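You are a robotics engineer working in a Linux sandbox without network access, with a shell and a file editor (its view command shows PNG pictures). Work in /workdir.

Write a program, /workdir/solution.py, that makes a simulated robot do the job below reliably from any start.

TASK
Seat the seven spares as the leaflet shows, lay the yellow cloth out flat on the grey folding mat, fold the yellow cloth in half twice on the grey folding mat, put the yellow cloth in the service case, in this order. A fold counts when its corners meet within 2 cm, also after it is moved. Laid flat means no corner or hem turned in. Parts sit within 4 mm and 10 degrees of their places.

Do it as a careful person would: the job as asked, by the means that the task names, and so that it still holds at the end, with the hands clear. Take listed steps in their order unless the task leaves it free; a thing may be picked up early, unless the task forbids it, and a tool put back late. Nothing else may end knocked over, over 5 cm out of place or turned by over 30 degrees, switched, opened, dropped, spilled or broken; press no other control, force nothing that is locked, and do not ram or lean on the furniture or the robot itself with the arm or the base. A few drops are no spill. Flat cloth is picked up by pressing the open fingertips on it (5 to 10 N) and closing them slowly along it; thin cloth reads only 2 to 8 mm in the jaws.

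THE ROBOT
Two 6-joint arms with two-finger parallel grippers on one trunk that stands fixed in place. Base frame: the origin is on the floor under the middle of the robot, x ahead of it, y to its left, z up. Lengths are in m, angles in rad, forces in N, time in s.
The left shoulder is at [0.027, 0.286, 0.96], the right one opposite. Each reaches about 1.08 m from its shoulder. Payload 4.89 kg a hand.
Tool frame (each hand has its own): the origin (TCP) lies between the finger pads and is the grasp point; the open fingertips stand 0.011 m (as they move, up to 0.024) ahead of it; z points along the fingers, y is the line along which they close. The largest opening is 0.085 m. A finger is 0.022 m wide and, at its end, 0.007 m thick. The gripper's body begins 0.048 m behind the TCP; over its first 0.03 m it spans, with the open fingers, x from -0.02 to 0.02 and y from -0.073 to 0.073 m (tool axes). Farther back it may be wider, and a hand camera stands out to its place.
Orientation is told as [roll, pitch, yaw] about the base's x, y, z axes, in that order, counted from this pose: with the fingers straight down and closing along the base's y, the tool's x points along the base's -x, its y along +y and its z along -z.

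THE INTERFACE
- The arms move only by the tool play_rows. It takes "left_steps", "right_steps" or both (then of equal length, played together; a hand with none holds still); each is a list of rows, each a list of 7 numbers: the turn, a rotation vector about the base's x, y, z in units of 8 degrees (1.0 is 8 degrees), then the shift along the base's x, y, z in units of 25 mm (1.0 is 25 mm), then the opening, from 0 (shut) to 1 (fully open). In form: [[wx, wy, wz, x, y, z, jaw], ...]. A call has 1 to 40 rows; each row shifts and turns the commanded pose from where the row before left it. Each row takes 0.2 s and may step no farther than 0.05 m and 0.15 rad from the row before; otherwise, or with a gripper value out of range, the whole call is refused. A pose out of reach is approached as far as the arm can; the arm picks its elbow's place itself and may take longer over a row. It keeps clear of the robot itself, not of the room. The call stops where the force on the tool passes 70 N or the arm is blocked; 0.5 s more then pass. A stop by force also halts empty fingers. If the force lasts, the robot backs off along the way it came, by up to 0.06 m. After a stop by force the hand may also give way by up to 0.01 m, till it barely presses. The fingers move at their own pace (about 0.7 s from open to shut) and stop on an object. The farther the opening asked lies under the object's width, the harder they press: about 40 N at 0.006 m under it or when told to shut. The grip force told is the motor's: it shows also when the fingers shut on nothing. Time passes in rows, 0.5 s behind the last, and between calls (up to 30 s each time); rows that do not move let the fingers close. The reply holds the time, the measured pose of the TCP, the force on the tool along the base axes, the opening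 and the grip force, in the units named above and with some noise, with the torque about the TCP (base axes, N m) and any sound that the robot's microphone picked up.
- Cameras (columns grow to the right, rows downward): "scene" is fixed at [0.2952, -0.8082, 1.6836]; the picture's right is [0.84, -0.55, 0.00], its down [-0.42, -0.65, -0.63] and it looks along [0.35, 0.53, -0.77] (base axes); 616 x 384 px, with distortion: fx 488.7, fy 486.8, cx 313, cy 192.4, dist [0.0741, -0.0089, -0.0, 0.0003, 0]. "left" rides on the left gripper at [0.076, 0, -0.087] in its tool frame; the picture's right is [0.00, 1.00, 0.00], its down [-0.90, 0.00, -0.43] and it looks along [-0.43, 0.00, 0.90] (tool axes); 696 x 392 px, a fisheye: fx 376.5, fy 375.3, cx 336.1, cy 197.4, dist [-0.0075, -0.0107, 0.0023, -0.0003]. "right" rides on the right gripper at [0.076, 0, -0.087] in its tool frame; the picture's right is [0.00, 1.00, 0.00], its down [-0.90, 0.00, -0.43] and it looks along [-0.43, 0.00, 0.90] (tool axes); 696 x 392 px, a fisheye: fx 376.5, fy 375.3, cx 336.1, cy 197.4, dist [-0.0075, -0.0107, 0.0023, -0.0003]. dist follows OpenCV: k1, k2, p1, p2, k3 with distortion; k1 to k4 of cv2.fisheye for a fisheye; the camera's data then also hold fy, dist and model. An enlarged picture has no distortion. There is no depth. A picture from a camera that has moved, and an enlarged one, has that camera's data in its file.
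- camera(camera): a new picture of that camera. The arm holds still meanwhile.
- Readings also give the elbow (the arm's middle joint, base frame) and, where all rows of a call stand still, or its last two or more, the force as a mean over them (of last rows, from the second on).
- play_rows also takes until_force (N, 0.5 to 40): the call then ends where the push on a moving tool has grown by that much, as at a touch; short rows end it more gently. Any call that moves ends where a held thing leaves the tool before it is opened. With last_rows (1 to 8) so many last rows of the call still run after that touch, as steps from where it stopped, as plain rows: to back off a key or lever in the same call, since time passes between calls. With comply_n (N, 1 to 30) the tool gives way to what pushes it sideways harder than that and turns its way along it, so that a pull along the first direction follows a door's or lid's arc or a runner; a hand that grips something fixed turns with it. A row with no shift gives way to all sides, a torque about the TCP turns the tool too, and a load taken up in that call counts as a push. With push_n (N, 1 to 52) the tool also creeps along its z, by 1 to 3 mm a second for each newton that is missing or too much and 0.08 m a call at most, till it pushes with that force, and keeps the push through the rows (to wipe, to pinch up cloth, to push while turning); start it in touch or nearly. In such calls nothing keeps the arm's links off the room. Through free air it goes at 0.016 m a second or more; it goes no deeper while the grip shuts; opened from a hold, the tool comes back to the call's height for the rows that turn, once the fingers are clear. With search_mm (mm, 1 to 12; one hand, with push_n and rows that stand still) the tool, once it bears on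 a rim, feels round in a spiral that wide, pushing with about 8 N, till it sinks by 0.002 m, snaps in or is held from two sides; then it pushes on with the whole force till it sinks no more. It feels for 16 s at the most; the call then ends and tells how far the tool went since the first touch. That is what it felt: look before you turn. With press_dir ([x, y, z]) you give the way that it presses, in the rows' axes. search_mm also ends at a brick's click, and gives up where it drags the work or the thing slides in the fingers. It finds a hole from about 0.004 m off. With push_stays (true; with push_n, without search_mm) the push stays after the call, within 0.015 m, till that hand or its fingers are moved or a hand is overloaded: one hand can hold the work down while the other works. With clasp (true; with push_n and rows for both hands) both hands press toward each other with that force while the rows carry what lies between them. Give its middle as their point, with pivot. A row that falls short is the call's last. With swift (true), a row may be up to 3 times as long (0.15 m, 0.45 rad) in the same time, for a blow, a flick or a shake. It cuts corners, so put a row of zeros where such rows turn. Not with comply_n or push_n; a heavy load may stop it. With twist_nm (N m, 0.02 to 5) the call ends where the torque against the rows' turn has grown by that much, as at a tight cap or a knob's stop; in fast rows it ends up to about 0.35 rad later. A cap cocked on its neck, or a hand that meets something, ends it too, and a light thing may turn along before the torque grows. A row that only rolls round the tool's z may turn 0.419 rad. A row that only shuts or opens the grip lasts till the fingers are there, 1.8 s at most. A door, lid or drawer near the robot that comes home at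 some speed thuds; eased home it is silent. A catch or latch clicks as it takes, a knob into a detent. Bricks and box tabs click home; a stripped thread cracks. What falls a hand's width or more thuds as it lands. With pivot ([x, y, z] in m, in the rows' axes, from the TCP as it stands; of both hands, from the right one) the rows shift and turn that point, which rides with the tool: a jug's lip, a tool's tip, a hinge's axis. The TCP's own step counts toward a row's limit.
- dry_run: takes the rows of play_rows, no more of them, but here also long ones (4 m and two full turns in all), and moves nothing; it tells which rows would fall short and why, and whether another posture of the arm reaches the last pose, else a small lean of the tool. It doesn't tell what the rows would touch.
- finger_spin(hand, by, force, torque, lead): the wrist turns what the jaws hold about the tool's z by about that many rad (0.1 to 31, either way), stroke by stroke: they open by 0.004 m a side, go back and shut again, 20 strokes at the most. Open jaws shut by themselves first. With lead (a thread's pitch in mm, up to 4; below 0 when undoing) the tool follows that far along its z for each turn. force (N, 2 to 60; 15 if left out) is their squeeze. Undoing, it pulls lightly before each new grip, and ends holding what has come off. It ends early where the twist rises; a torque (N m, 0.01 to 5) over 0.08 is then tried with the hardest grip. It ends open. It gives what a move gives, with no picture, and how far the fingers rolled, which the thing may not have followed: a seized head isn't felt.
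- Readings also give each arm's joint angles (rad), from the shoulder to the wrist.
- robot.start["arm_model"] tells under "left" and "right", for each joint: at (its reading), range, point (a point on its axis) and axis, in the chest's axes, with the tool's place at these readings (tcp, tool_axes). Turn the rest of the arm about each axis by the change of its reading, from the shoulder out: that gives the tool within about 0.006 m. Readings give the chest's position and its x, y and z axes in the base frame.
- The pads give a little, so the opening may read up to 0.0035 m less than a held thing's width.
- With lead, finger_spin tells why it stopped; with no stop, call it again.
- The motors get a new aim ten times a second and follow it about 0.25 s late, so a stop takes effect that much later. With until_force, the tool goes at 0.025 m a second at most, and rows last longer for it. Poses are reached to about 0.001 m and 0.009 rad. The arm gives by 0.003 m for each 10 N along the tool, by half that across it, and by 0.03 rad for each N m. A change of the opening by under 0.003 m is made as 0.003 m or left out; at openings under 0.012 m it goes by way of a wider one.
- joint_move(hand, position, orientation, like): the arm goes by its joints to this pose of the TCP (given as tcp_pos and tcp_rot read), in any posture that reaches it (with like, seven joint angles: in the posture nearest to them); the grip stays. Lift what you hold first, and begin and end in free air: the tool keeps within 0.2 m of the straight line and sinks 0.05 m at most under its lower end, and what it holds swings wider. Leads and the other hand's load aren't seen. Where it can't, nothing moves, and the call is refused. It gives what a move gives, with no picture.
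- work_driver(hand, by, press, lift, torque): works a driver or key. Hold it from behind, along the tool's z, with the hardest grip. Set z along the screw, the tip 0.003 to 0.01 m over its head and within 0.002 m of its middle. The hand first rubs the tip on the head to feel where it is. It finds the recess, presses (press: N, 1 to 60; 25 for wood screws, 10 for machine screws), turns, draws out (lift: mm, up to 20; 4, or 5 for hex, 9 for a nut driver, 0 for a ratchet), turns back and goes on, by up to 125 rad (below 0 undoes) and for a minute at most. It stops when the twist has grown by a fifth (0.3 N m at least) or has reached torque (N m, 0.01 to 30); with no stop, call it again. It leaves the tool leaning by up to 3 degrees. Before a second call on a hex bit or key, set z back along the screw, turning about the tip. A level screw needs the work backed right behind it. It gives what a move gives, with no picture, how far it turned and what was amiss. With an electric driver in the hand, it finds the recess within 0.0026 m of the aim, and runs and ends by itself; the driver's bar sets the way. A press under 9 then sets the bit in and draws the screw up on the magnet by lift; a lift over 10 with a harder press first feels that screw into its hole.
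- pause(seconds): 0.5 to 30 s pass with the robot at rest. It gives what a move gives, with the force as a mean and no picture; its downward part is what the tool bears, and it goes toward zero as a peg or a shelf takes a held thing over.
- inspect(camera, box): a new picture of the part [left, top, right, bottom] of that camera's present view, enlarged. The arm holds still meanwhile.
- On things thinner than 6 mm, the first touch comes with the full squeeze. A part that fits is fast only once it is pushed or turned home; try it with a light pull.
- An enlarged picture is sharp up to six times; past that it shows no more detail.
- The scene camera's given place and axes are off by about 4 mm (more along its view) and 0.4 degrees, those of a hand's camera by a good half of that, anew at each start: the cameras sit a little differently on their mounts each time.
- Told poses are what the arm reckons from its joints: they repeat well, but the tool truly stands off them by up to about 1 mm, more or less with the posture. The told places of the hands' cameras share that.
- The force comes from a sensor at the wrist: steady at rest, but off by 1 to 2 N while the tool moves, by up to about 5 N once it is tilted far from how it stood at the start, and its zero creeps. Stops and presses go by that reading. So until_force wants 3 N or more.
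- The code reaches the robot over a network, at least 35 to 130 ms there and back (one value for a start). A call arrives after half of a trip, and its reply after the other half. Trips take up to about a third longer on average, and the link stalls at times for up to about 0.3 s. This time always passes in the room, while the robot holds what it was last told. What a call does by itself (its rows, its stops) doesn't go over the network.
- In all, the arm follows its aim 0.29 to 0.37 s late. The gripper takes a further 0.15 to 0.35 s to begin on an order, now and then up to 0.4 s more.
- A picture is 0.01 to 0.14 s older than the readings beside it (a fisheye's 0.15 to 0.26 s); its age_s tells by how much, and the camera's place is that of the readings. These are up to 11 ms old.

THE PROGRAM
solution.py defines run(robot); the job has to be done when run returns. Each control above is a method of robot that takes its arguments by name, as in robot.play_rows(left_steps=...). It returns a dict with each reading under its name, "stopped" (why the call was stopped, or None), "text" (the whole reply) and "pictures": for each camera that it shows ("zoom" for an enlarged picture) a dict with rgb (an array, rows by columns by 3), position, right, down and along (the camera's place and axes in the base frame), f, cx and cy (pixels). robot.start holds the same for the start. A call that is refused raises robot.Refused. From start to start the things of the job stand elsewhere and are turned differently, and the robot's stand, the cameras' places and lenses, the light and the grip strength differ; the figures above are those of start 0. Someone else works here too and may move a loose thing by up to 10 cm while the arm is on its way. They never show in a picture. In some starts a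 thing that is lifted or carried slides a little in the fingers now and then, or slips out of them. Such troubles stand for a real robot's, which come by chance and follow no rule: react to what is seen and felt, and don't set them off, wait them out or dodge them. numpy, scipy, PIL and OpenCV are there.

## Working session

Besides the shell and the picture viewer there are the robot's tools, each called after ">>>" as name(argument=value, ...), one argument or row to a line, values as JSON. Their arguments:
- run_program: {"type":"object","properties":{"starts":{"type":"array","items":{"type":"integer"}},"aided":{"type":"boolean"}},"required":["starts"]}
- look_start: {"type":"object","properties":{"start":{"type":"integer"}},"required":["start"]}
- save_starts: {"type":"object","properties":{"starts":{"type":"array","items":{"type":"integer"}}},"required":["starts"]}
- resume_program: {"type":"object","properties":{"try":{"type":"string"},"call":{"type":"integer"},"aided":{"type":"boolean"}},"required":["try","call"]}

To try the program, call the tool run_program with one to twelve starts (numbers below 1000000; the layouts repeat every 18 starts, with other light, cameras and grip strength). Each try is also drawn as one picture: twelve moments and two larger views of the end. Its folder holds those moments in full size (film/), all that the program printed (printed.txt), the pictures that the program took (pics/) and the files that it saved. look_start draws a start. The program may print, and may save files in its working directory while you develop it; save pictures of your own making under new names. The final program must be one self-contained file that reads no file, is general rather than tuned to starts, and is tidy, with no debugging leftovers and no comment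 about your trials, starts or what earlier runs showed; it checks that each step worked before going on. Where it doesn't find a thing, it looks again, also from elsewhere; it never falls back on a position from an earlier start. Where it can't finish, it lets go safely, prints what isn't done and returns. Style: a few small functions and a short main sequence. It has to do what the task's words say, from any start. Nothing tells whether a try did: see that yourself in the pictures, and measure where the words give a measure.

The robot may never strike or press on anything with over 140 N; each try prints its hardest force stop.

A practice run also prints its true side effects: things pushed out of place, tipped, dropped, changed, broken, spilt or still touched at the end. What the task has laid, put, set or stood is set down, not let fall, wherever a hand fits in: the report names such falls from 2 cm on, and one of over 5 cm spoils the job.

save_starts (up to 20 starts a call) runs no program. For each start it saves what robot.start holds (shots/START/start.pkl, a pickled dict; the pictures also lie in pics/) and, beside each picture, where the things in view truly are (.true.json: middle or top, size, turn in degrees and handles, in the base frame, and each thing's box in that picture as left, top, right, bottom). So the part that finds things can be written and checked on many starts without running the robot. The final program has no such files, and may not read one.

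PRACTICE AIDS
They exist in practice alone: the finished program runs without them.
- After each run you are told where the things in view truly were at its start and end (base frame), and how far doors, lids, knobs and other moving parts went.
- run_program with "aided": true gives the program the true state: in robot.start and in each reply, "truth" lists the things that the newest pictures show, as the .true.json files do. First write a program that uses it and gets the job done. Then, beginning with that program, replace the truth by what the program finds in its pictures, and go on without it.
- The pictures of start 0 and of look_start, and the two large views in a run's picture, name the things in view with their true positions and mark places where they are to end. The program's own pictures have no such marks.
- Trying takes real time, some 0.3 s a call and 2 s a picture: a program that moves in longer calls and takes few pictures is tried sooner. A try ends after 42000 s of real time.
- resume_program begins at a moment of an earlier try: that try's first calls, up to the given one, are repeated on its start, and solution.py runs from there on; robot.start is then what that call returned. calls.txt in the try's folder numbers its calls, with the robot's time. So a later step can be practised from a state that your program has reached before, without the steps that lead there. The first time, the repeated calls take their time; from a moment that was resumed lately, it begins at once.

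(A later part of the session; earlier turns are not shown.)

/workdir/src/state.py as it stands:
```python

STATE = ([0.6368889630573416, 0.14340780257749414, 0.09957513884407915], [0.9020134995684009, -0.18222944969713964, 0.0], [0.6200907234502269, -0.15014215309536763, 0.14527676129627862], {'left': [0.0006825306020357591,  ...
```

```bash
cd /workdir; cat src/e_flat.py src/f_fold.py
```

```text
# ---------------------------------------------------------------- handling the cloth

BITE = 0.037


def cloth_place(scene):
    """Where the flat cloth's middle is to be: on the mat, a little toward where both arms reach best."""
    return scene.mat[:2] + [np.clip(0.3 * (0.6 - scene.mat[0]), -0.017, 0.017), 0]


def tips_at(hand, at, z, yaw, opening, roll=0):
    """The goal that sets the fingertips at height z, either side of a point."""
    way = np.sign(along(yaw) @ (at - ARM_ROOT[hand][:2]))
    pitch = way * next((tilt for tilt in range(50) if reaches(hand, np.r_[at, z + 0.04], yaw, way * tilt, roll)), 50)
    frame = axes(yaw, pitch, roll)
    low = 0.008 * abs(frame[2, 0]) + 0.007 * abs(frame[2, 1])
    return dict(p=np.r_[at, z + low] - frame[:, 2] * tip_ahead(opening), yaw=yaw, tilt=(pitch, roll), w=opening)


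def far_yaws(scene):
    """The hands' yaws at the far hem. Where the right one must lean, its camera is turned away from the case."""
    return dict(left=-90, right=90 if reaches('right', np.r_[cloth_place(scene) + [0.12, -0.085], TABLE + 0.05], 90, 6) else -90)


def raised(goals, dz, **leg):
    return {**{hand: {**goal, 'p': goal['p'] + [0, 0, dz]} for hand, goal in goals.items()}, **leg}


def each(hands, n=None, **goal):
    return {**dict.fromkeys(hands, goal), 'n': n} if n else dict.fromkeys(hands, goal)


def has_cloth(arms, *hands):
    return all(arms.jaw[hand] == 0 and arms.width(hand) > 0.0009 for hand in hands)


def closing_way(yaw, tip):
    """The line along which the fingers close at a yaw, pointing outward at a tip."""
    return along(yaw + 90) * np.sign(along(yaw + 90) @ tip.out)


def hand_yaw(hand, tip, usual, scene):
    """The yaw that closes the fingers most nearly across a tip, near the usual one, and what it costs in awkwardness."""
    def cost(yaw):
        pitch = abs(lean(hand, np.r_[tip.at, MAT_TOP + 0.04], yaw, level=True)[0])
        room = clearance(tip.at - 0.015 * tip.out, yaw, 0.042, MAT_TOP, scene)
        camera = norm(obstacles(scene) - [*tip.at - 0.076 * along(yaw), TABLE + 0.11 - 0.0015 * pitch]).min()
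        return (abs(wrap(yaw - 90 - heading(tip.out), 180)) / 30 + max(0, abs(yaw - usual) - 75) / 30 + max(0, pitch - 20) / 5
                + 9 * (room < 0.003) + 9 * (camera < 0.035))

    yaws = -35 * SIDE[hand] + wrap(heading(tip.out) + np.arange(0, 360, 15) + 35 * SIDE[hand])
    return min((cost(yaw), yaw) for yaw in yaws if abs(yaw + 35 * SIDE[hand]) < 145)[::-1]


def hover(arms, goals):
    """Bring hands from wherever they are to 5 cm over their goals; tells whether they got there."""
    far = {hand: goal for hand, goal in goals.items() if norm((arms.pos(hand) - goal['p'])[:2]) > 0.06}
    rise = {hand: dict(by=[0, 0, max(0, TABLE + 0.16 - arms.pos(hand)[2])]) for hand in far}
    return arms.move(*([rise, raised(far, 0.14)] if far else []), raised(goals, 0.05))


def pinch(arms, tips, yaws, layers=1, roll=1.5):
    """Pinch the cloth at tips: one finger presses on it while the other ploughs the edge up against that one."""
    opening = BITE + 0.003
    for _ in range(3):
        hands = [hand for hand in tips if not has_cloth(arms, hand)]
        outs = {hand: closing_way(yaws[hand], tips[hand]) for hand in hands}

        def goals(places):
            return {hand: tips_at(hand, places[hand] + outs[hand] * (opening / 2 - BITE), MAT_TOP + 0.003 + 0.001 * layers,
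                                  yaws[hand], opening, -roll * along(yaws[hand] + 90) @ outs[hand]) for hand in hands}

        if not hover(arms, goals({hand: tips[hand].at for hand in hands})):
            return False
        places = {hand: edge_near(arms, hand, tips[hand].at, outs[hand]) for hand in hands}
        if any(place is None for place in places.values()):
            return False
        down = goals(places)
        arms.move(raised(down, 0.025), raised(down, 0.006, step=0.01), raised(down, 0, n=3))
        closing = {hand: dict(by=[*outs[hand] * (0.014 - opening) / 2, 0], w=0.014) for hand in hands}
        arms.move(each(hands, 4), {**closing, 'n': 5}, each(hands, w=0), push_n=7)
        arms.say('shut', *hands)  #D
        arms.move(each(hands, 2, by=[0, 0, 0.02]))
        arms.say('pinch', *hands)  #D
        if has_cloth(arms, *tips):
            return True
    return False


def release(arms):
    """Lower whatever holds the cloth to the table, open it and lift it clear."""
    for hand in HANDS:
        if arms.jaw[hand] == 0:
            if has_cloth(arms, hand) and arms.pos(hand)[2] > TABLE + 0.05:
                arms.go(hand, dict(p=[*arms.pos(hand)[:2], TABLE + 0.04]), step=0.005, until_force=4)
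            arms.go(hand, dict(w=0.04), dict(by=[0, 0, 0.06]))


def iron(arms, tips, yaws, layers):
    """Pin the cloth with one fingertip, skim outward with the other and press it down on what is turned up at the tips."""
    outs = {hand: closing_way(yaws[hand], tip) for hand, tip in tips.items()}
    inside = np.clip(max(tip.flaw for tip in tips.values()) + 0.04, 0.06, 0.09)

    def goals(opening, skim):
        roll = np.degrees(skim / (opening + 0.007))
        return {hand: tips_at(hand, tip.at + outs[hand] * (opening / 2 - inside), MAT_TOP + 0.001 * layers + skim / 2, yaws[hand], opening,
                              roll * along(yaws[hand] + 90) @ outs[hand]) for hand, tip in tips.items()}

    if hover(arms, goals(0.016, 0.004)):
        arms.move(raised(goals(0.016, 0.004), 0.014, step=0.02), raised(goals(0.016, 0.004), 0.001, n=3))
        stroke_out = [{**goals(opening, 0.004), 'n': 3} for opening in np.linspace(0.016, inside - 0.012, 5)[1:]]
        arms.move(each(tips, 3), *stroke_out, each(tips, 2), {**goals(inside - 0.012, 0), 'n': 4}, each(tips, 3), push_n=6)
        arms.say('ironed', *tips)  #D
        arms.move(each(tips, 3, by=[0, 0, 0.05]))


def leaning(hems, yaws, short, z, roll, opening=0):
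    """Goals short of where the hems are to lie, with the hands leaning ahead by roll, as far as there is room before the trunk."""
    goals = {}
    for hand, hem in hems.items():
        at = hem.at - short * hem.out
        most = np.interp(at[0], [0.37, 0.47], [18, 45]) if hem.out[0] < -0.5 else 45
        goals[hand] = tips_at(hand, at, MAT_TOP + z, yaws[hand], opening, -min(roll, most) * np.sign(along(yaws[hand] + 90) @ hem.out))
    return goals


def lay_off(arms, hems, yaws, layers, roll):
    """Open wide without dragging the cloth, brush the pinched hems down ahead and iron them."""
    z = 0.004 * layers + 0.022
    arms.move({**leaning(hems, yaws, BITE + 0.014, z, roll, 0.04), 'n': 4}, each(hems, 5),
              {**leaning(hems, yaws, 0.001, z, roll, 0.04), 'n': 5}, each(hems, 3), each(hems, 3, by=[0, 0, 0.04]))
    for h in hems: snap(arms, h, np.r_[hems[h].at - 0.03 * hems[h].out, 0.75], 0.07, 'off' + h[0]) if SNAP else 0  #D
    iron(arms, hems, yaws, max(1, 2 * layers))
SNAP = 1  #D


def nearer_hand(at, scene):
    return 'left' if at[1] > scene.mat[1] - 0.2 and norm(at - ARM_ROOT['left'][:2]) < norm(at - ARM_ROOT['right'][:2]) + 0.15 else 'right'


def smooth(arms, scene, tips):
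    """Iron at each of the tips in turn."""
    for tip in sorted(tips, key=lambda tip: (tip.at[1] > scene.mat[1] - 0.05, heading(tip.out))):
        hand = 'left' if tip.at[1] > scene.mat[1] - 0.05 else 'right'
        yaw, cost = hand_yaw(hand, tip._replace(at=tip.at + 0.01 * tip.out), arms.angles(hand)[0], scene)
        stand_by(arms, HANDS[hand == 'left'], scene)
        log('   iron', hand, tip, round(yaw), round(cost, 1))  #D
        if cost < 6:
            iron(arms, {hand: tip}, {hand: yaw}, 1)


# ---------------------------------------------------------------- laying the cloth flat

def trail(arms, scene, hand):
    """Let the cloth hang from one hand and draw it out along the mat; tells whether it is still held."""
    def at(y, z):
        return dict(p=[scene.mat[0] - 0.03, scene.mat[1] + y, z], yaw=0)

    here = arms.pos(hand)
    arms.go(hand, dict(p=[*(here[:2] + at(-0.12, 0)['p'][:2]) / 2, TABLE + 0.36]), at(-0.17, TABLE + 0.43), step=0.04)
    if has_cloth(arms, hand):
        arms.go(hand, at(-0.05, TABLE + 0.36), at(0.22, TABLE + 0.08), at(0.26, TABLE + 0.035), step=0.035)
    arms.say('trailed', hand)  #D
    return has_cloth(arms, hand)


def lay(arms, scene, slack):
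    """Stretch the cloth between both hands, let it hang before the table and draw it over the edge onto the mat."""
    start, span = (arms.pos('left') + arms.pos('right'))[:2] / 2, (arms.pos('left') - arms.pos('right'))[:2]
    yaws, width, turn = far_yaws(scene), norm(span), wrap(heading(span) - 90)
    edge, (x, y) = scene.mat[0] - 0.218, cloth_place(scene)

    def both(x, z, y=y, skew=0):
        return {hand: dict(p=[*[x, y] + side * along(90 + skew) * width / 2, TABLE + z], yaw=yaws[hand]) for hand, side in SIDE.items()}

    legs = []
    for part in 0.25, 0.5, 0.75, 1:
        at = start + part * ([edge + 0.1, y] - start)
        legs.append(both(at[0], min(0.34, 0.06 + 0.4 * part), at[1], (1 - part) * turn))
        for hand in HANDS:
            legs[-1][hand]['yaw'] += (1 - part) * (arms.angles(hand)[0] - yaws[hand])
    arms.move(*legs, step=0.04)
    if slack:
        width = max(width, 0.3)
        arms.move(both(edge + 0.1, 0.34), step=0.005, until_force=3)
        arms.say('taut', *HANDS)  #D
        width = arms.pos('left')[1] - arms.pos('right')[1] - 0.005
    log('   span %.3f' % width)  #D
    if has_cloth(arms, *HANDS):
        arms.move(both(edge - 0.04, 0.33), both(edge - 0.04, np.interp(edge, [0.27, 0.35], [0.14, 0.08])))
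        arms.move(both(edge + 0.05, 0.07), step=0.04)
    hems = {hand: Tip(np.array([x + CLOTH / 2, y + side * width / 2]), along(0)) for hand, side in SIDE.items()}
    arms.move({**leaning(hems, yaws, 0.11, 0.03, 0), 'step': 0.035}, {**leaning(hems, yaws, BITE, 0.012, 0), 'step': 0.02})
    arms.say('laid', *HANDS)  #D
    for h in hems: snap(arms, h, np.r_[hems[h].at - 0.03 * hems[h].out, 0.75], 0.07, 'laid' + h[0]) if SNAP else 0  #D
    lay_off(arms, hems, yaws, 0, 0)


def best_hem(cloth, scene):
    """Two grips on the stretch of outline most like a whole hem, for the left and the right hand, and the hands' yaws; or None."""
    pairs = []
    for a, b in permutations(cloth.tips, 2):
        span = a.at - b.at
        if 0.2 < norm(span) < 0.3 and abs(wrap(heading(span) - 80)) < 90:
            way = 1 if cross(span, cloth.outline.mean(0) - b.at) < 0 else -1
            hem = cloth.outline.take(a.index + way * np.arange(way * (b.index - a.index) % len(cloth.outline)), 0, mode='wrap')
            tips = dict(left=beside(cloth, a, way), right=beside(cloth, b, -way))
            cost = sum(tip.flaw for tip in tips.values()) / 4 + max(0, abs(norm(span) - CLOTH) - 0.005) / 0.015
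            cost += abs(cross(hem - b.at, unit(span))).max() / 0.015 + abs(wrap(heading(span) - 90)) / 60
            pairs.append((cost + 2 * (way < 0), len(pairs), tips, heading(span) - 90))
    for cost, _, tips, turn in sorted(pairs)[:4]:
        fits = {hand: hand_yaw(hand, tip, far_yaws(scene)[hand] + turn, scene) for hand, tip in tips.items()}
        log('   pair %.1f' % cost, tips['left'].at, tips['right'].at, fits)  #D
        if max(fit[1] for fit in fits.values()) < 3:
            return tips, {hand: fit[0] for hand, fit in fits.items()}
    return None


def take_corner(arms, scene, cloth, last):
    """Pinch beside the likeliest corner with one hand, far from the last grip if there was one; gives that hand or None."""
    def cost(tip):
        far = sum(norm(cloth.outline[tip.index] - place) for place in last)
        return tip.flaw - far / 0.02 + hand_yaw(nearer_hand(tip.at, scene), tip, 0, scene)[1]

    tip = min((beside(cloth, tip, way) for tip in cloth.tips for way in (1, -1)), key=cost)
    hand = nearer_hand(tip.at, scene)
    yaw, cost = hand_yaw(hand, tip, 0, scene)
    log('   corner', hand, tip, yaw, cost)  #D
    stand_by(arms, HANDS[hand == 'left'], scene)
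    return hand if cost < 8 and pinch(arms, {hand: tip}, {hand: yaw}) else None


def take_neighbour(arms, scene):
    """With the cloth trailing from the left hand, pinch it with the right beside the next corner, or where that should be."""
    held = arms.pos('left')[:2]
    cloth = see_cloth(arms, scene, held - [0, 0.2], 'right')
    if cloth is None or norm(cloth.outline - held).max() < 0.27:
        return False
    reach = norm(cloth.outline - held)
    axis, ring = unit(cloth.outline[reach.argmax()] - held), np.flatnonzero(abs(reach - 0.22) < 0.02)
    widest = ring[abs(cross(cloth.outline[ring] - held, axis)).argmax()]
    ends = [Tip(cloth.outline[widest], axis, 2, widest)] + [tip for tip in cloth.tips if 0.18 < norm(tip.at - held) < 0.27]
    tips = [min((beside(cloth, end, way) for way in (1, -1)), key=lambda tip: norm(tip.at - held)) for end in ends]
    tip = min(tips, key=lambda tip: tip.flaw + max(0, 0.16 - norm(tip.at - held)) / 0.01)
    yaw, cost = hand_yaw('right', tip, heading(held - tip.at) - 90 + far_yaws(scene)['right'], scene)
    log('   neighbour', tip, yaw, cost, norm(tip.at - held).round(3))  #D
    return cost < 4 and pinch(arms, {'right': tip}, {'right': yaw})


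def in_place(cloth, scene):
    """Whether the cloth lies square and well within the mat."""
    corners = local(corners_of(cloth), scene.mat)
    return abs(corners).max() < 0.172 and abs(wrap(heading(corners[1] - corners[0]))) < 6


def lies_flat(cloth):
    return abs(sides_of(corners_of(cloth)) - CLOTH - 0.004).max() < 0.007 and not flaws(cloth, 0.016)


def flatten(arms, scene, at):
    """Lay the cloth out flat on the mat, taking it up again by a better hem until it is."""
    last, areas = [], [0]
    for _ in range(24):
        cloth = find_cloth(arms, scene, at)
        at = cloth_place(scene)
        if cloth.area > 0.95 and in_place(cloth, scene):
            found = flaws(cloth)
            if 0 < len(found) <= 3:
                smooth(arms, scene, found)
                cloth = find_cloth(arms, scene, at)
            if in_place(cloth, scene) and lies_flat(cloth):
                return cloth
        gaining = cloth.area > 0.5 and (len(areas) < 3 or cloth.area > min(0.85, max(areas[:-1]) + 0.05))
        grips = gaining and best_hem(cloth, scene)
        last, areas = last * (not grips), areas + [cloth.area] if grips else [0]
        if grips:
            if pinch(arms, *grips):
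                lay(arms, scene, cloth.area < 0.85)
        else:
            hand = take_corner(arms, scene, cloth, last)
            last = [arms.pos(hand)[:2]] if hand and trail(arms, scene, hand) else []
            if last and hand == 'left' and take_neighbour(arms, scene):
                lay(arms, scene, True)
                last = []
        release(arms)
    raise Unfinished('the cloth could not be laid flat')


# ---------------------------------------------------------------- folding and stowing the cloth

def turn_over(arms, hems, targets, layers):
    """Carry the pinched hems over onto their targets, leaning so that they come to lie the other way up."""
    yaws = {hand: arms.angles(hand)[0] for hand in hems}

    def at(part, z, roll):
        places = {hand: Tip(hem.at - 2 * BITE * hem.out + part * (targets[hand].at - hem.at + 2 * BITE * hem.out), -hem.out)
                  for hand, hem in hems.items()}
        return leaning(places, yaws, BITE, z, roll)

    arms.move(at(0.2, 0.065, 0), step=0.02)
    if has_cloth(arms, *hems):
        arms.move(at(0.5, 0.09, 15), {**at(0.8, 0.05, 36), 'step': 0.015}, {**at(1, 0.004 * layers + 0.011, 45), 'step': 0.015}, step=0.02)
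        arms.say('over', *hems)  #D
        if has_cloth(arms, *hems):
            lay_off(arms, targets, yaws, layers, 45)
            return True
        arms.move(at(0.5, 0.09, 15), at(0.2, 0.05, 0), step=0.02)
    arms.move(at(0, 0.012, 0), step=0.015)
    return False


def fold(arms, scene, cloth, layers):
    """Fold the flat cloth from far to near, or the doubled one from right to left."""
    near_right, far_right, far_left, near_left = corners_of(cloth)
    if layers == 2:
        moving, still, parts = (near_right, far_right), (near_left, far_left), dict(left=0.5)
    else:
        moving, still, parts = (far_right, far_left), (near_right, near_left), dict(left=0.8, right=0.2)
    out = unit(sum(moving) - sum(still))
    hems = {hand: Tip(moving[0] + part * (moving[1] - moving[0]), out) for hand, part in parts.items()}
    targets = {hand: Tip(still[0] + part * (still[1] - still[0]), -out) for hand, part in parts.items()}
    yaws = {hand: heading(out) + (90 if layers == 2 else far_yaws(scene)[hand]) for hand in hems}
    if not (pinch(arms, hems, yaws, layers, 2.5 * layers - 1) and turn_over(arms, hems, targets, layers)):
        release(arms)
        return None
    cloth = find_cloth(arms, scene, sum(still) / 2 + CLOTH / 4 * out)
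    flaws(cloth); truth_gaps(arms)  #D
    return cloth


def stow(arms, scene, cloth):
    """Draw the folded cloth by its crease over the case's rim and lay it in the large compartment."""
    stand_by(arms, 'left', scene)
    scene.case = find_case(arms, scene.filled, scene.case)
    near_right, far_right, _, _ = corners_of(cloth)
    crease = Tip((near_right + far_right) / 2, turned(unit(far_right - near_right), -90))
    if not pinch(arms, {'right': crease}, {'right': wrap(heading(crease.out) + 90)}, 4, 6):
        release(arms)
        return False

    def over(y, z):
        return tips_at('right', placed([-0.059, y - 0.036], scene.case), z, scene.case[2], 0)

    arms.go('right', tips_at('right', crease.at + 0.02 * crease.out, MAT_TOP + 0.06, arms.angles('right')[0], 0),
            over(0.11, MAT_TOP + 0.06), step=0.02)
    arms.go('right', over(0.02, CASE_FLOOR + 0.05), over(0, CASE_FLOOR + 0.025), over(0, CASE_FLOOR + 0.01), step=0.015)
    arms.say('stowed', 'right')  #D
    arms.move(each(['right'], 5, w=0.05, by=[*-0.018 * along(scene.case[2] + 90), 0]), each(['right'], 3), each(['right'], 5, by=[0, 0, 0.08]))
    cloth = see_cloth(arms, scene, placed([-0.059, 0], scene.case), 'right', 0.14)
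    if cloth: flaws(cloth); log('   in case', local(cloth.outline, scene.case).min(0), local(cloth.outline, scene.case).max(0)); truth_gaps(arms)  #D
    return True


def truth_gaps(arms):  #D
    for t in arms.thing('yellow cloth'):  #D
        C = np.array(t['own_corners']); log('   GAPS', [round(norm(C[i] - C[j]) * 1000) for i, j in ((0, 1), (2, 3), (1, 2), (3, 0), (0, 2), (1, 3))], 'z', ((C[:, 2] - 0.743) * 1000).round(), t['lies_open'])  #D
```

```bash
cd /workdir; cat src/x_w.py src/x_dev.py src/m_w5.py src/m_w6.py src/m_z4.py src/m_z5.py src/m_cloth.py src/m_spares.py; cat b.sh build.sh show.sh dev/state.py
```

```text
def gather(arms, spots, yaws, opening=0.042):
    down = {hand: tips_at(hand, spots[hand], MAT_TOP + 0.004, yaws[hand], opening) for hand in spots}
    hover(arms, down)
    arms.move(raised(down, 0.008, step=0.015), raised(down, 0, n=3))
    arms.move(each(spots, 4), each(spots, 7, w=0.014), each(spots, w=0), push_n=7)
    arms.move(each(spots, 2, by=[0, 0, 0.02]))
    arms.say('gathered', *spots)


def drape(arms, ends, yaws, roll):
    def at(short, z, roll=0, opening=0):
        return leaning(ends, yaws, short, z, roll, opening)
    arms.move(each(ends, 6, by=[0, 0, 0.11]), at(0.18, 0.125), step=0.02)
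    arms.move(at(0.11, 0.09), at(0.055, 0.04, 0.7 * roll), at(0.023, 0.014, roll), step=0.015)
    arms.move({**at(0.037, 0.028, roll, 0.04), 'n': 4}, each(ends, 5), {**at(0, 0.028, roll, 0.04), 'n': 5}, each(ends, 3), each(ends, 3, by=[0, 0, 0.04]))


def report(arms, scene, at, tag):
    cloth = find_cloth(arms, scene, at)
    flaws(cloth); truth_gaps(arms)
    log(tag, arms.n)
    return cloth


def fold1(arms, scene, cloth):
    nr, fr, fl, nl = corners_of(cloth)
    right, left = (nr + fr) / 2, (nl + fl) / 2
    spots = dict(left=right + 0.82 * (left - right), right=right + 0.18 * (left - right))
    gather(arms, spots, {hand: heading(left - right) - 90 + far_yaws(scene)[hand] for hand in HANDS})
    span = norm(spots['left'] - spots['right'])
    drape(arms, {hand: Tip(scene.mat[:2] + [-0.135, SIDE[hand] * span / 2], along(180)) for hand in HANDS}, far_yaws(scene), 45)
    return report(arms, scene, scene.mat[:2] - [0.07, 0], 'FOLD1')


def fold2(arms, scene, cloth, part, path, hand='left', yaw=0, watch=True):
    nr, fr, fl, nl = corners_of(cloth)
    out = unit(nr + fr - nl - fl)
    hem, target = Tip(fr + part * (nr - fr), out), Tip(fl + part * (nl - fl), -out)
    yaws = {hand: wrap(heading(out) + 90) + yaw}
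    if not pinch(arms, {hand: hem}, yaws, 2, 4):
        return log('no pinch')
    def at(part, z, roll):
        place = hem.at - BITE * out + part * (target.at - hem.at + 2 * BITE * out)
        return {hand: tips_at(hand, place, MAT_TOP + z, yaws[hand], 0, roll * np.sign(along(yaws[hand] + 90) @ out))}
    for k, stage in enumerate(path):
        arms.move(at(*stage), step=0.015)
        if watch:
            snap(arms, hand, arms.pos(hand) + [0.02 if yaw else -0.02, -0.01, -0.02], 0.07, 'p%d' % k)
            arms.say('stage', hand)
    return {hand: target}, yaws, at


def truth_cloth(arms, hand='left'):
    r = arms.robot.camera(camera='scene'); arms.n += 1; arms.truth = r.get('truth')
    t = arms.thing('yellow cloth')[0]
    return np.array(t['own_corners']), t['lies_open']


def square(C):
    m = C.mean(0)
    return {k: C[np.argmax((C - m)[:, :2] @ v)] for k, v in dict(nl=(-1, 1), nr=(-1, -1), fl=(1, 1), fr=(1, -1)).items()}


def snap(arms, hand, at, r, tag):
    pic = arms.look(hand, at, r)
    cv2.imwrite('sv_%03d_%s.jpg' % (arms.n, tag), pic['rgb'][::-1, ::-1, ::-1])
    t = arms.thing('yellow cloth')
    if t: log('   snap', arms.n, tag, t[0]['lies_open'], t[0]['own_corners'])


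def observe(arms, hand, at, yaw, dist=0.16, height=0.09, pitch=40):
    arms.go(hand, dict(p=[*(at[:2] - along(yaw) * dist), TABLE + height + 0.08], yaw=yaw, tilt=(pitch, 0), w=OPEN), dict(by=[0, 0, -0.08]))


def topview(arms, mat, tag, side=True):
    arms.move({'right': dict(p=[mat[0] - 0.15, mat[1] - 0.36, 1.0], yaw=0), 'left': dict(w=OPEN, by=[0, 0, 0.1])})
    pic = arms.view('left', np.r_[mat[:2], MAT_TOP], 0.23, 0.36, 0, back=0.06)
    im = np.nan_to_num(sample(pic, grid(mat, 0.2, 0.0005), 0.744)).astype(np.uint8)[..., ::-1].copy()
    t = arms.thing('yellow cloth')[0]; C = np.array(t['own_corners'])
    for j, c in enumerate(C):
        q = ((c[:2] - mat[:2]) / 0.0005 + 400)[::-1].astype(int); cv2.circle(im, tuple(q), 4, (0, 0, 255), -1); cv2.putText(im, '%d' % round((c[2] - 0.743) * 1000), tuple(q + [6, -6]), 0, 0.8, (255, 0, 0), 2)
    cv2.imwrite('sv_%03d_%s.jpg' % (arms.n, tag), im)
    pickle.dump((pic, t, mat), open('sv_%03d_%s.pkl' % (arms.n, tag), 'wb'))
    log('   top', arms.n, tag, t['lies_open'], C.tolist(), 'sides', norm(C - np.roll(C, 1, 0)).round(3), 'diag', norm(C - np.roll(C, 2, 0))[:2].round(3))
    if side: sideview(arms, np.r_[C.mean(0)[:2], 0.75], tag)
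    return C


def sideview(arms, p, tag, r=0.17):
    sc = arms.lens.get('scene')
    if sc is None: sc = arms.lens['scene'] = arms.robot.camera(camera='scene')['pictures']['scene']; arms.n += 1
    uv = project(sc, p); s = r / norm(p - sc['position']) * sc['f']
    b = np.clip([uv[0] - s * 1.2, uv[1] - s * 1.2, uv[0] + s * 1.2, uv[1] + s * 1.2], 0, [616, 384, 616, 384])
    r = arms.robot.inspect(camera='scene', box=[int(v) for v in b]); arms.n += 1; arms.truth = r.get('truth')
    cv2.imwrite('sv_%03d_%s_s.jpg' % (arms.n, tag), r['pictures']['zoom']['rgb'][..., ::-1])
    log('   side', arms.n, tag, [t['own_corners'] for t in arms.thing('yellow cloth')])
MAT_TOP = TABLE + 0.002


def resumed(robot, state):
    arms = Arms(robot)
    mat, leaflet, case, mount = state
    arms.mount = {h: np.array(m) for h, m in mount.items()}
    return arms, SimpleNamespace(mat=np.array(mat), leaflet=np.array(leaflet), case=np.array(case), loose=[], filled=7)
def plough(arms, hand, tip, yaw, bite, drop, force, steady, tag):
    out = closing_way(yaw, tip); first = bite + 0.003
    def goal(at, opening):
        roll = np.degrees(drop / ((first if steady else opening) + 0.007))
        return {hand: tips_at(hand, at + out * (opening / 2 - bite), MAT_TOP + 0.003, yaw, opening, -roll * along(yaw + 90) @ out)}
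    hover(arms, goal(tip.at, first))
    at = edge_near(arms, hand, tip.at, out)
    at = tip.at if at is None else at
    arms.move(raised(goal(at, first), 0.025), raised(goal(at, first), 0.008, step=0.01), raised(goal(at, first), 0.001, n=3))
    def ft():
        r = [arms.robot.pause(seconds=0.5) for _ in range(2)]; arms.n += 2
        return np.mean([[x[hand + '_mean force'], x[hand + '_wrist_torque']] for x in r], 0)
    arms.move(each([hand], 3, by=[0, 0, 0.006])); free = ft()
    arms.move(each([hand], 2, by=[0, 0, -0.006]))
    arms.move(each([hand], 6), push_n=force, push_stays=True); f, t = ft() - free
    lever = (np.array([-t[1], t[0]]) - 0.021 * f[:2]) / f[2]
    log(tag, 'force', f, 'outer share %.2f' % (0.5 + lever @ out / (first + 0.007)))
    arms.move(each([hand], 2), *[{**goal(at, o), 'n': 1} for o in np.linspace(first, 0.014, 6)[1:]], each([hand], 2), push_n=force)
    arms.say('half', hand)
    snap(arms, hand, arms.pos(hand) - [0, 0, 0.015], 0.035, tag + 'a')
    arms.move(each([hand], w=0), push_n=force)
    arms.move(each([hand], 3, by=[0, 0, 0.03]), each([hand], 2))
    arms.say(tag, hand)
    snap(arms, hand, arms.pos(hand) - [0, 0, 0.035], 0.05, tag + 'b')
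    arms.move(each([hand], 2, by=[0, 0, -0.024]), each([hand], 4, w=0.06, by=[*0.022 * out, 0]), each([hand], 2), each([hand], 3, by=[0, 0, 0.05]))


def run(robot):
    arms, scene = resumed(robot, STATE)
    cloth = find_cloth(arms, scene, scene.mat[:2] - [0.07, 0])
    nr, fr, fl, nl = corners_of(cloth)
    V = dict(A=(0.05, 0.0015, 10, False), B=(0.05, 0.002, 10, False), C=(0.05, 0.0025, 10, False), D=(0.05, 0.001, 10, False), E=(0.05, 0.002, 10, True))
    for a, b, part, yaw, v in [(fr, nr, 0.5, 0, 'B'), (nl, fl, 0.5, 0, 'A'), (fl, fr, 0.5, -90, 'D'), (fl, fr, 0.28, -90, 'C'), (fl, fr, 0.72, -90, 'E')]:
        plough(arms, 'left', Tip(a + part * (b - a), turned(unit(b - a), 90)), yaw, *V[v], v)
    find_cloth(arms, scene, scene.mat[:2] - [0.07, 0])
def scoop(arms, hand, tip, yaw, bite, squeeze, lift, tag):
    out = closing_way(yaw, tip); first = bite + 0.004; side = along(yaw + 90) @ out
    def goal(at, opening, rise, dz=0):
        tilt = np.degrees(np.arcsin(rise / (opening + 0.003))); frame = axes(yaw, 0, tilt * side)
        pin = np.r_[at - bite * out, MAT_TOP + 0.002 + dz + 0.007 * np.sin(np.radians(max(tilt, 0)))]
        return {hand: dict(p=pin + side * frame[:, 1] * opening / 2 - frame[:, 2] * tip_ahead(opening), yaw=yaw, tilt=(0, tilt * side), w=opening)}
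    hover(arms, goal(tip.at, first, -0.0018))
    at = edge_near(arms, hand, tip.at, out)
    at = tip.at if at is None else at
    arms.move(goal(at, first, -0.0018, 0.025), {**goal(at, first, -0.0018, 0.008), 'step': 0.01}, {**goal(at, first, -0.0018, 0.001), 'n': 3})
    o = bite - squeeze
    arms.move(each([hand], 4), {**goal(at, o, -0.0018, 0.001), 'n': 3}, each([hand], 3), {**goal(at, o, lift, 0.001), 'n': 5}, each([hand], 2), push_n=8)
    arms.say('half', hand)
    snap(arms, hand, arms.pos(hand) - [0, 0, 0.015], 0.035, tag + 'a')
    arms.move({**goal(at, 0.014, 0.002, 0.001), 'n': 5}, each([hand], w=0), push_n=5)
    arms.move(each([hand], 3, by=[0, 0, 0.03]), each([hand], 2))
    arms.say(tag, hand)
    snap(arms, hand, arms.pos(hand) - [0, 0, 0.035], 0.05, tag + 'b')
    arms.move(each([hand], 2, by=[0, 0, -0.024]), each([hand], 4, w=0.06, by=[*0.022 * out, 0]), each([hand], 2), each([hand], 3, by=[0, 0, 0.05]))


def run(robot):
    arms, scene = resumed(robot, STATE)
    cloth = find_cloth(arms, scene, scene.mat[:2] - [0.07, 0])
    nr, fr, fl, nl = corners_of(cloth)
    V = dict(A=(0.030, 0.006, 0.010), B=(0.037, 0.007, 0.013), C=(0.048, 0.007, 0.018))
    for a, b, part, yaw, v in [(fr, nr, 0.5, 0, 'A'), (nl, fl, 0.5, 0, 'B'), (fl, fr, 0.5, -90, 'C'), (fl, fr, 0.25, -90, 'A'), (fl, fr, 0.75, -90, 'B')]:
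        scoop(arms, 'left', Tip(a + part * (b - a), turned(unit(b - a), 90)), yaw, *V[v], v)
    find_cloth(arms, scene, scene.mat[:2] - [0.07, 0])


def lay2(arms, scene, high, low):
    start, span = (arms.pos('left') + arms.pos('right'))[:2] / 2, (arms.pos('left') - arms.pos('right'))[:2]
    yaws, width, turn = far_yaws(scene), norm(span), wrap(heading(span) - 90)
    edge, (x, y) = scene.mat[0] - 0.218, cloth_place(scene)

    def both(x, z, y=y, skew=0):
        return {hand: dict(p=[*[x, y] + side * along(90 + skew) * width / 2, TABLE + z], yaw=yaws[hand]) for hand, side in SIDE.items()}

    legs = []
    for part in 0.25, 0.5, 0.75, 1:
        at = start + part * ([edge + 0.1, y] - start)
        legs.append(both(at[0], min(0.34, 0.06 + 0.4 * part), at[1], (1 - part) * turn))
        for hand in HANDS:
            legs[-1][hand]['yaw'] += (1 - part) * (arms.angles(hand)[0] - yaws[hand])
    arms.move(*legs, step=0.04)
    arms.move(both(edge - 0.04, 0.33), both(edge - 0.04, 0.14), both(edge + 0.05, high + 0.024), step=0.04)
    hems = {hand: Tip(np.array([x + CLOTH / 2, y + side * width / 2]), along(0)) for hand, side in SIDE.items()}
    arms.move({**leaning(hems, yaws, 0.11, high, 0), 'step': 0.03}, {**leaning(hems, yaws, BITE + low / 4, low, 0), 'step': 0.015})
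    arms.say('laid', *HANDS)
    for h in hems: snap(arms, h, np.r_[hems[h].at - 0.06 * hems[h].out, 0.78], 0.07, 'laid' + h[0])
    arms.move(each(HANDS, w=OPEN), each(HANDS, 3), each(HANDS, 3, by=[0.02, 0, 0.02]))


def run(robot):
    arms, scene = resumed(robot, STATE)
    for g in 0.012, 0.012, 0.045, 0.045, 0.012:
        cloth = find_cloth(arms, scene, scene.mat)
        nr, fr, fl, nl = corners_of(cloth)
        u = unit(nl - nr); out = turned(u, 90)
        tips = dict(left=Tip(nl - g * u, out), right=Tip(nr + g * u, out))
        if pinch(arms, tips, {h: far_yaws(scene)[h] + heading(u) - 90 for h in HANDS}):
            for h in HANDS: snap(arms, h, arms.pos(h) - [0, 0, 0.02], 0.04, 'grip' + h[0])
            lay2(arms, scene, 0.08, 0.05)
        release(arms)
    find_cloth(arms, scene, scene.mat)


def run(robot):
    arms, scene = resumed(robot, STATE)
    cloth = find_cloth(arms, scene, scene.mat)
    for k in range(6):
        robot.pause(seconds=30); log(k, truth_cloth(arms))
    tip = corner_tips(cloth)[1]; hand = 'right'
    stand_by(arms, 'left', scene)
    yaw = heading(tip.out)
    def edge(d, z, lean=35):
        # lowest edge of the shut fingertips d outside the corner, hand leaning outward
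        frame = axes(yaw, -lean, 0)
        p = np.r_[tip.at + d * tip.out, MAT_TOP + z] - frame[:, 2] * tip_ahead(0) + 0.011 * frame[:, 0]
        return dict(p=p, yaw=yaw, tilt=(-lean, 0), w=0)
    log(edge(0, 0), reaches(hand, edge(0, 0)['p'], yaw, -35))
    for push in 0.008, 0.016, 0.024:
        hover(arms, {hand: edge(-0.01, 0)})
        snap(arms, hand, np.r_[tip.at - 0.01 * tip.out, 0.75], 0.04, 'a%d' % (push * 1000))
        arms.go(hand, edge(-0.014, 0.018), edge(-0.002, 0.008), edge(0.004, 0.002), step=0.004)
        arms.move(each([hand], 3), push_n=3); arms.say('down', hand)
        snap(arms, hand, np.r_[tip.at - 0.01 * tip.out, 0.75], 0.04, 'b%d' % (push * 1000))
        arms.move(each([hand], 8, by=[*-(push + 0.004) * tip.out, 0]), each([hand], 2), push_n=3); arms.say('pushed', hand)
        snap(arms, hand, np.r_[tip.at - 0.01 * tip.out, 0.75], 0.04, 'c%d' % (push * 1000))
        arms.move(each([hand], 4, by=[*0.03 * tip.out, 0.004]), each([hand], 3, by=[0, 0, 0.04]))
        snap(arms, hand, np.r_[tip.at - 0.01 * tip.out, 0.75], 0.04, 'd%d' % (push * 1000))


def run(robot):
    arms = Arms(robot)
    try:
        scene = survey(arms); scene.filled = 7
        pickle.dump((scene.mat, scene.leaflet, scene.case, arms.mount), open('scene.pkl', 'wb'))
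        cloth = flatten(arms, scene, placed([0, 0.28], scene.mat))
        log('FLAT', arms.n, arms.reading['clock'])
        cloth = fold(arms, scene, cloth, 1)
        log('FOLD1', arms.n, bool(cloth))
        cloth = cloth and fold(arms, scene, cloth, 2)
        log('FOLD2', arms.n, bool(cloth))
        log('STOW', cloth and stow(arms, scene, cloth), arms.n, arms.reading['clock'])
    except Unfinished as e:
        print('not done:', e); log('not done', e)
    except Exception:
        import traceback; log(traceback.format_exc()); print('BUG')


def run(robot):
    arms = Arms(robot)
    try:
        scene = survey(arms)
        
        while scene.filled < len(POCKETS):
            seat_next(arms, scene)
    except Unfinished as e:
        print('not done:', e)
    except Exception:  #D
        import traceback; log(traceback.format_exc()); print('BUG')  #D
    arms.say('end', 'right')  #D
#!/bin/bash
./build.sh a_base.py b_see.py c_spares.py d_see.py e_flat.py $( [ -f src/f_fold.py ] && echo f_fold.py ) x_dev.py state.py "$@"
#!/bin/bash
# usage: build.sh files...   (dev build);  FINAL=1 build.sh files...
cd /workdir/src
if [ -n "$FINAL" ]; then cat "$@" | grep -v '#D$' > ../solution.py; else cat "$@" > ../solution.py; fi
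cd ..; python3 -c "import ast;ast.parse(open('solution.py').read())" && wc -l solution.py
#!/bin/bash
cd /workdir; R=$(ls -d runs/0* | tail -1); echo $R; cut -c1-${3:-180} $R/log.txt; python3 dev/sheet.py ${1:-4} ${2:-450} $(ls $R/sv_*.jpg)
import pickle, sys, numpy as np
m = pickle.load(open('runs/%s/scene.pkl' % sys.argv[1], 'rb'))
open('src/state.py', 'w').write('\nSTATE = %r\n' % ((m[0].tolist(), m[1].tolist(), m[2].tolist(), {h: v.tolist() for h, v in m[3].items()}),))
```

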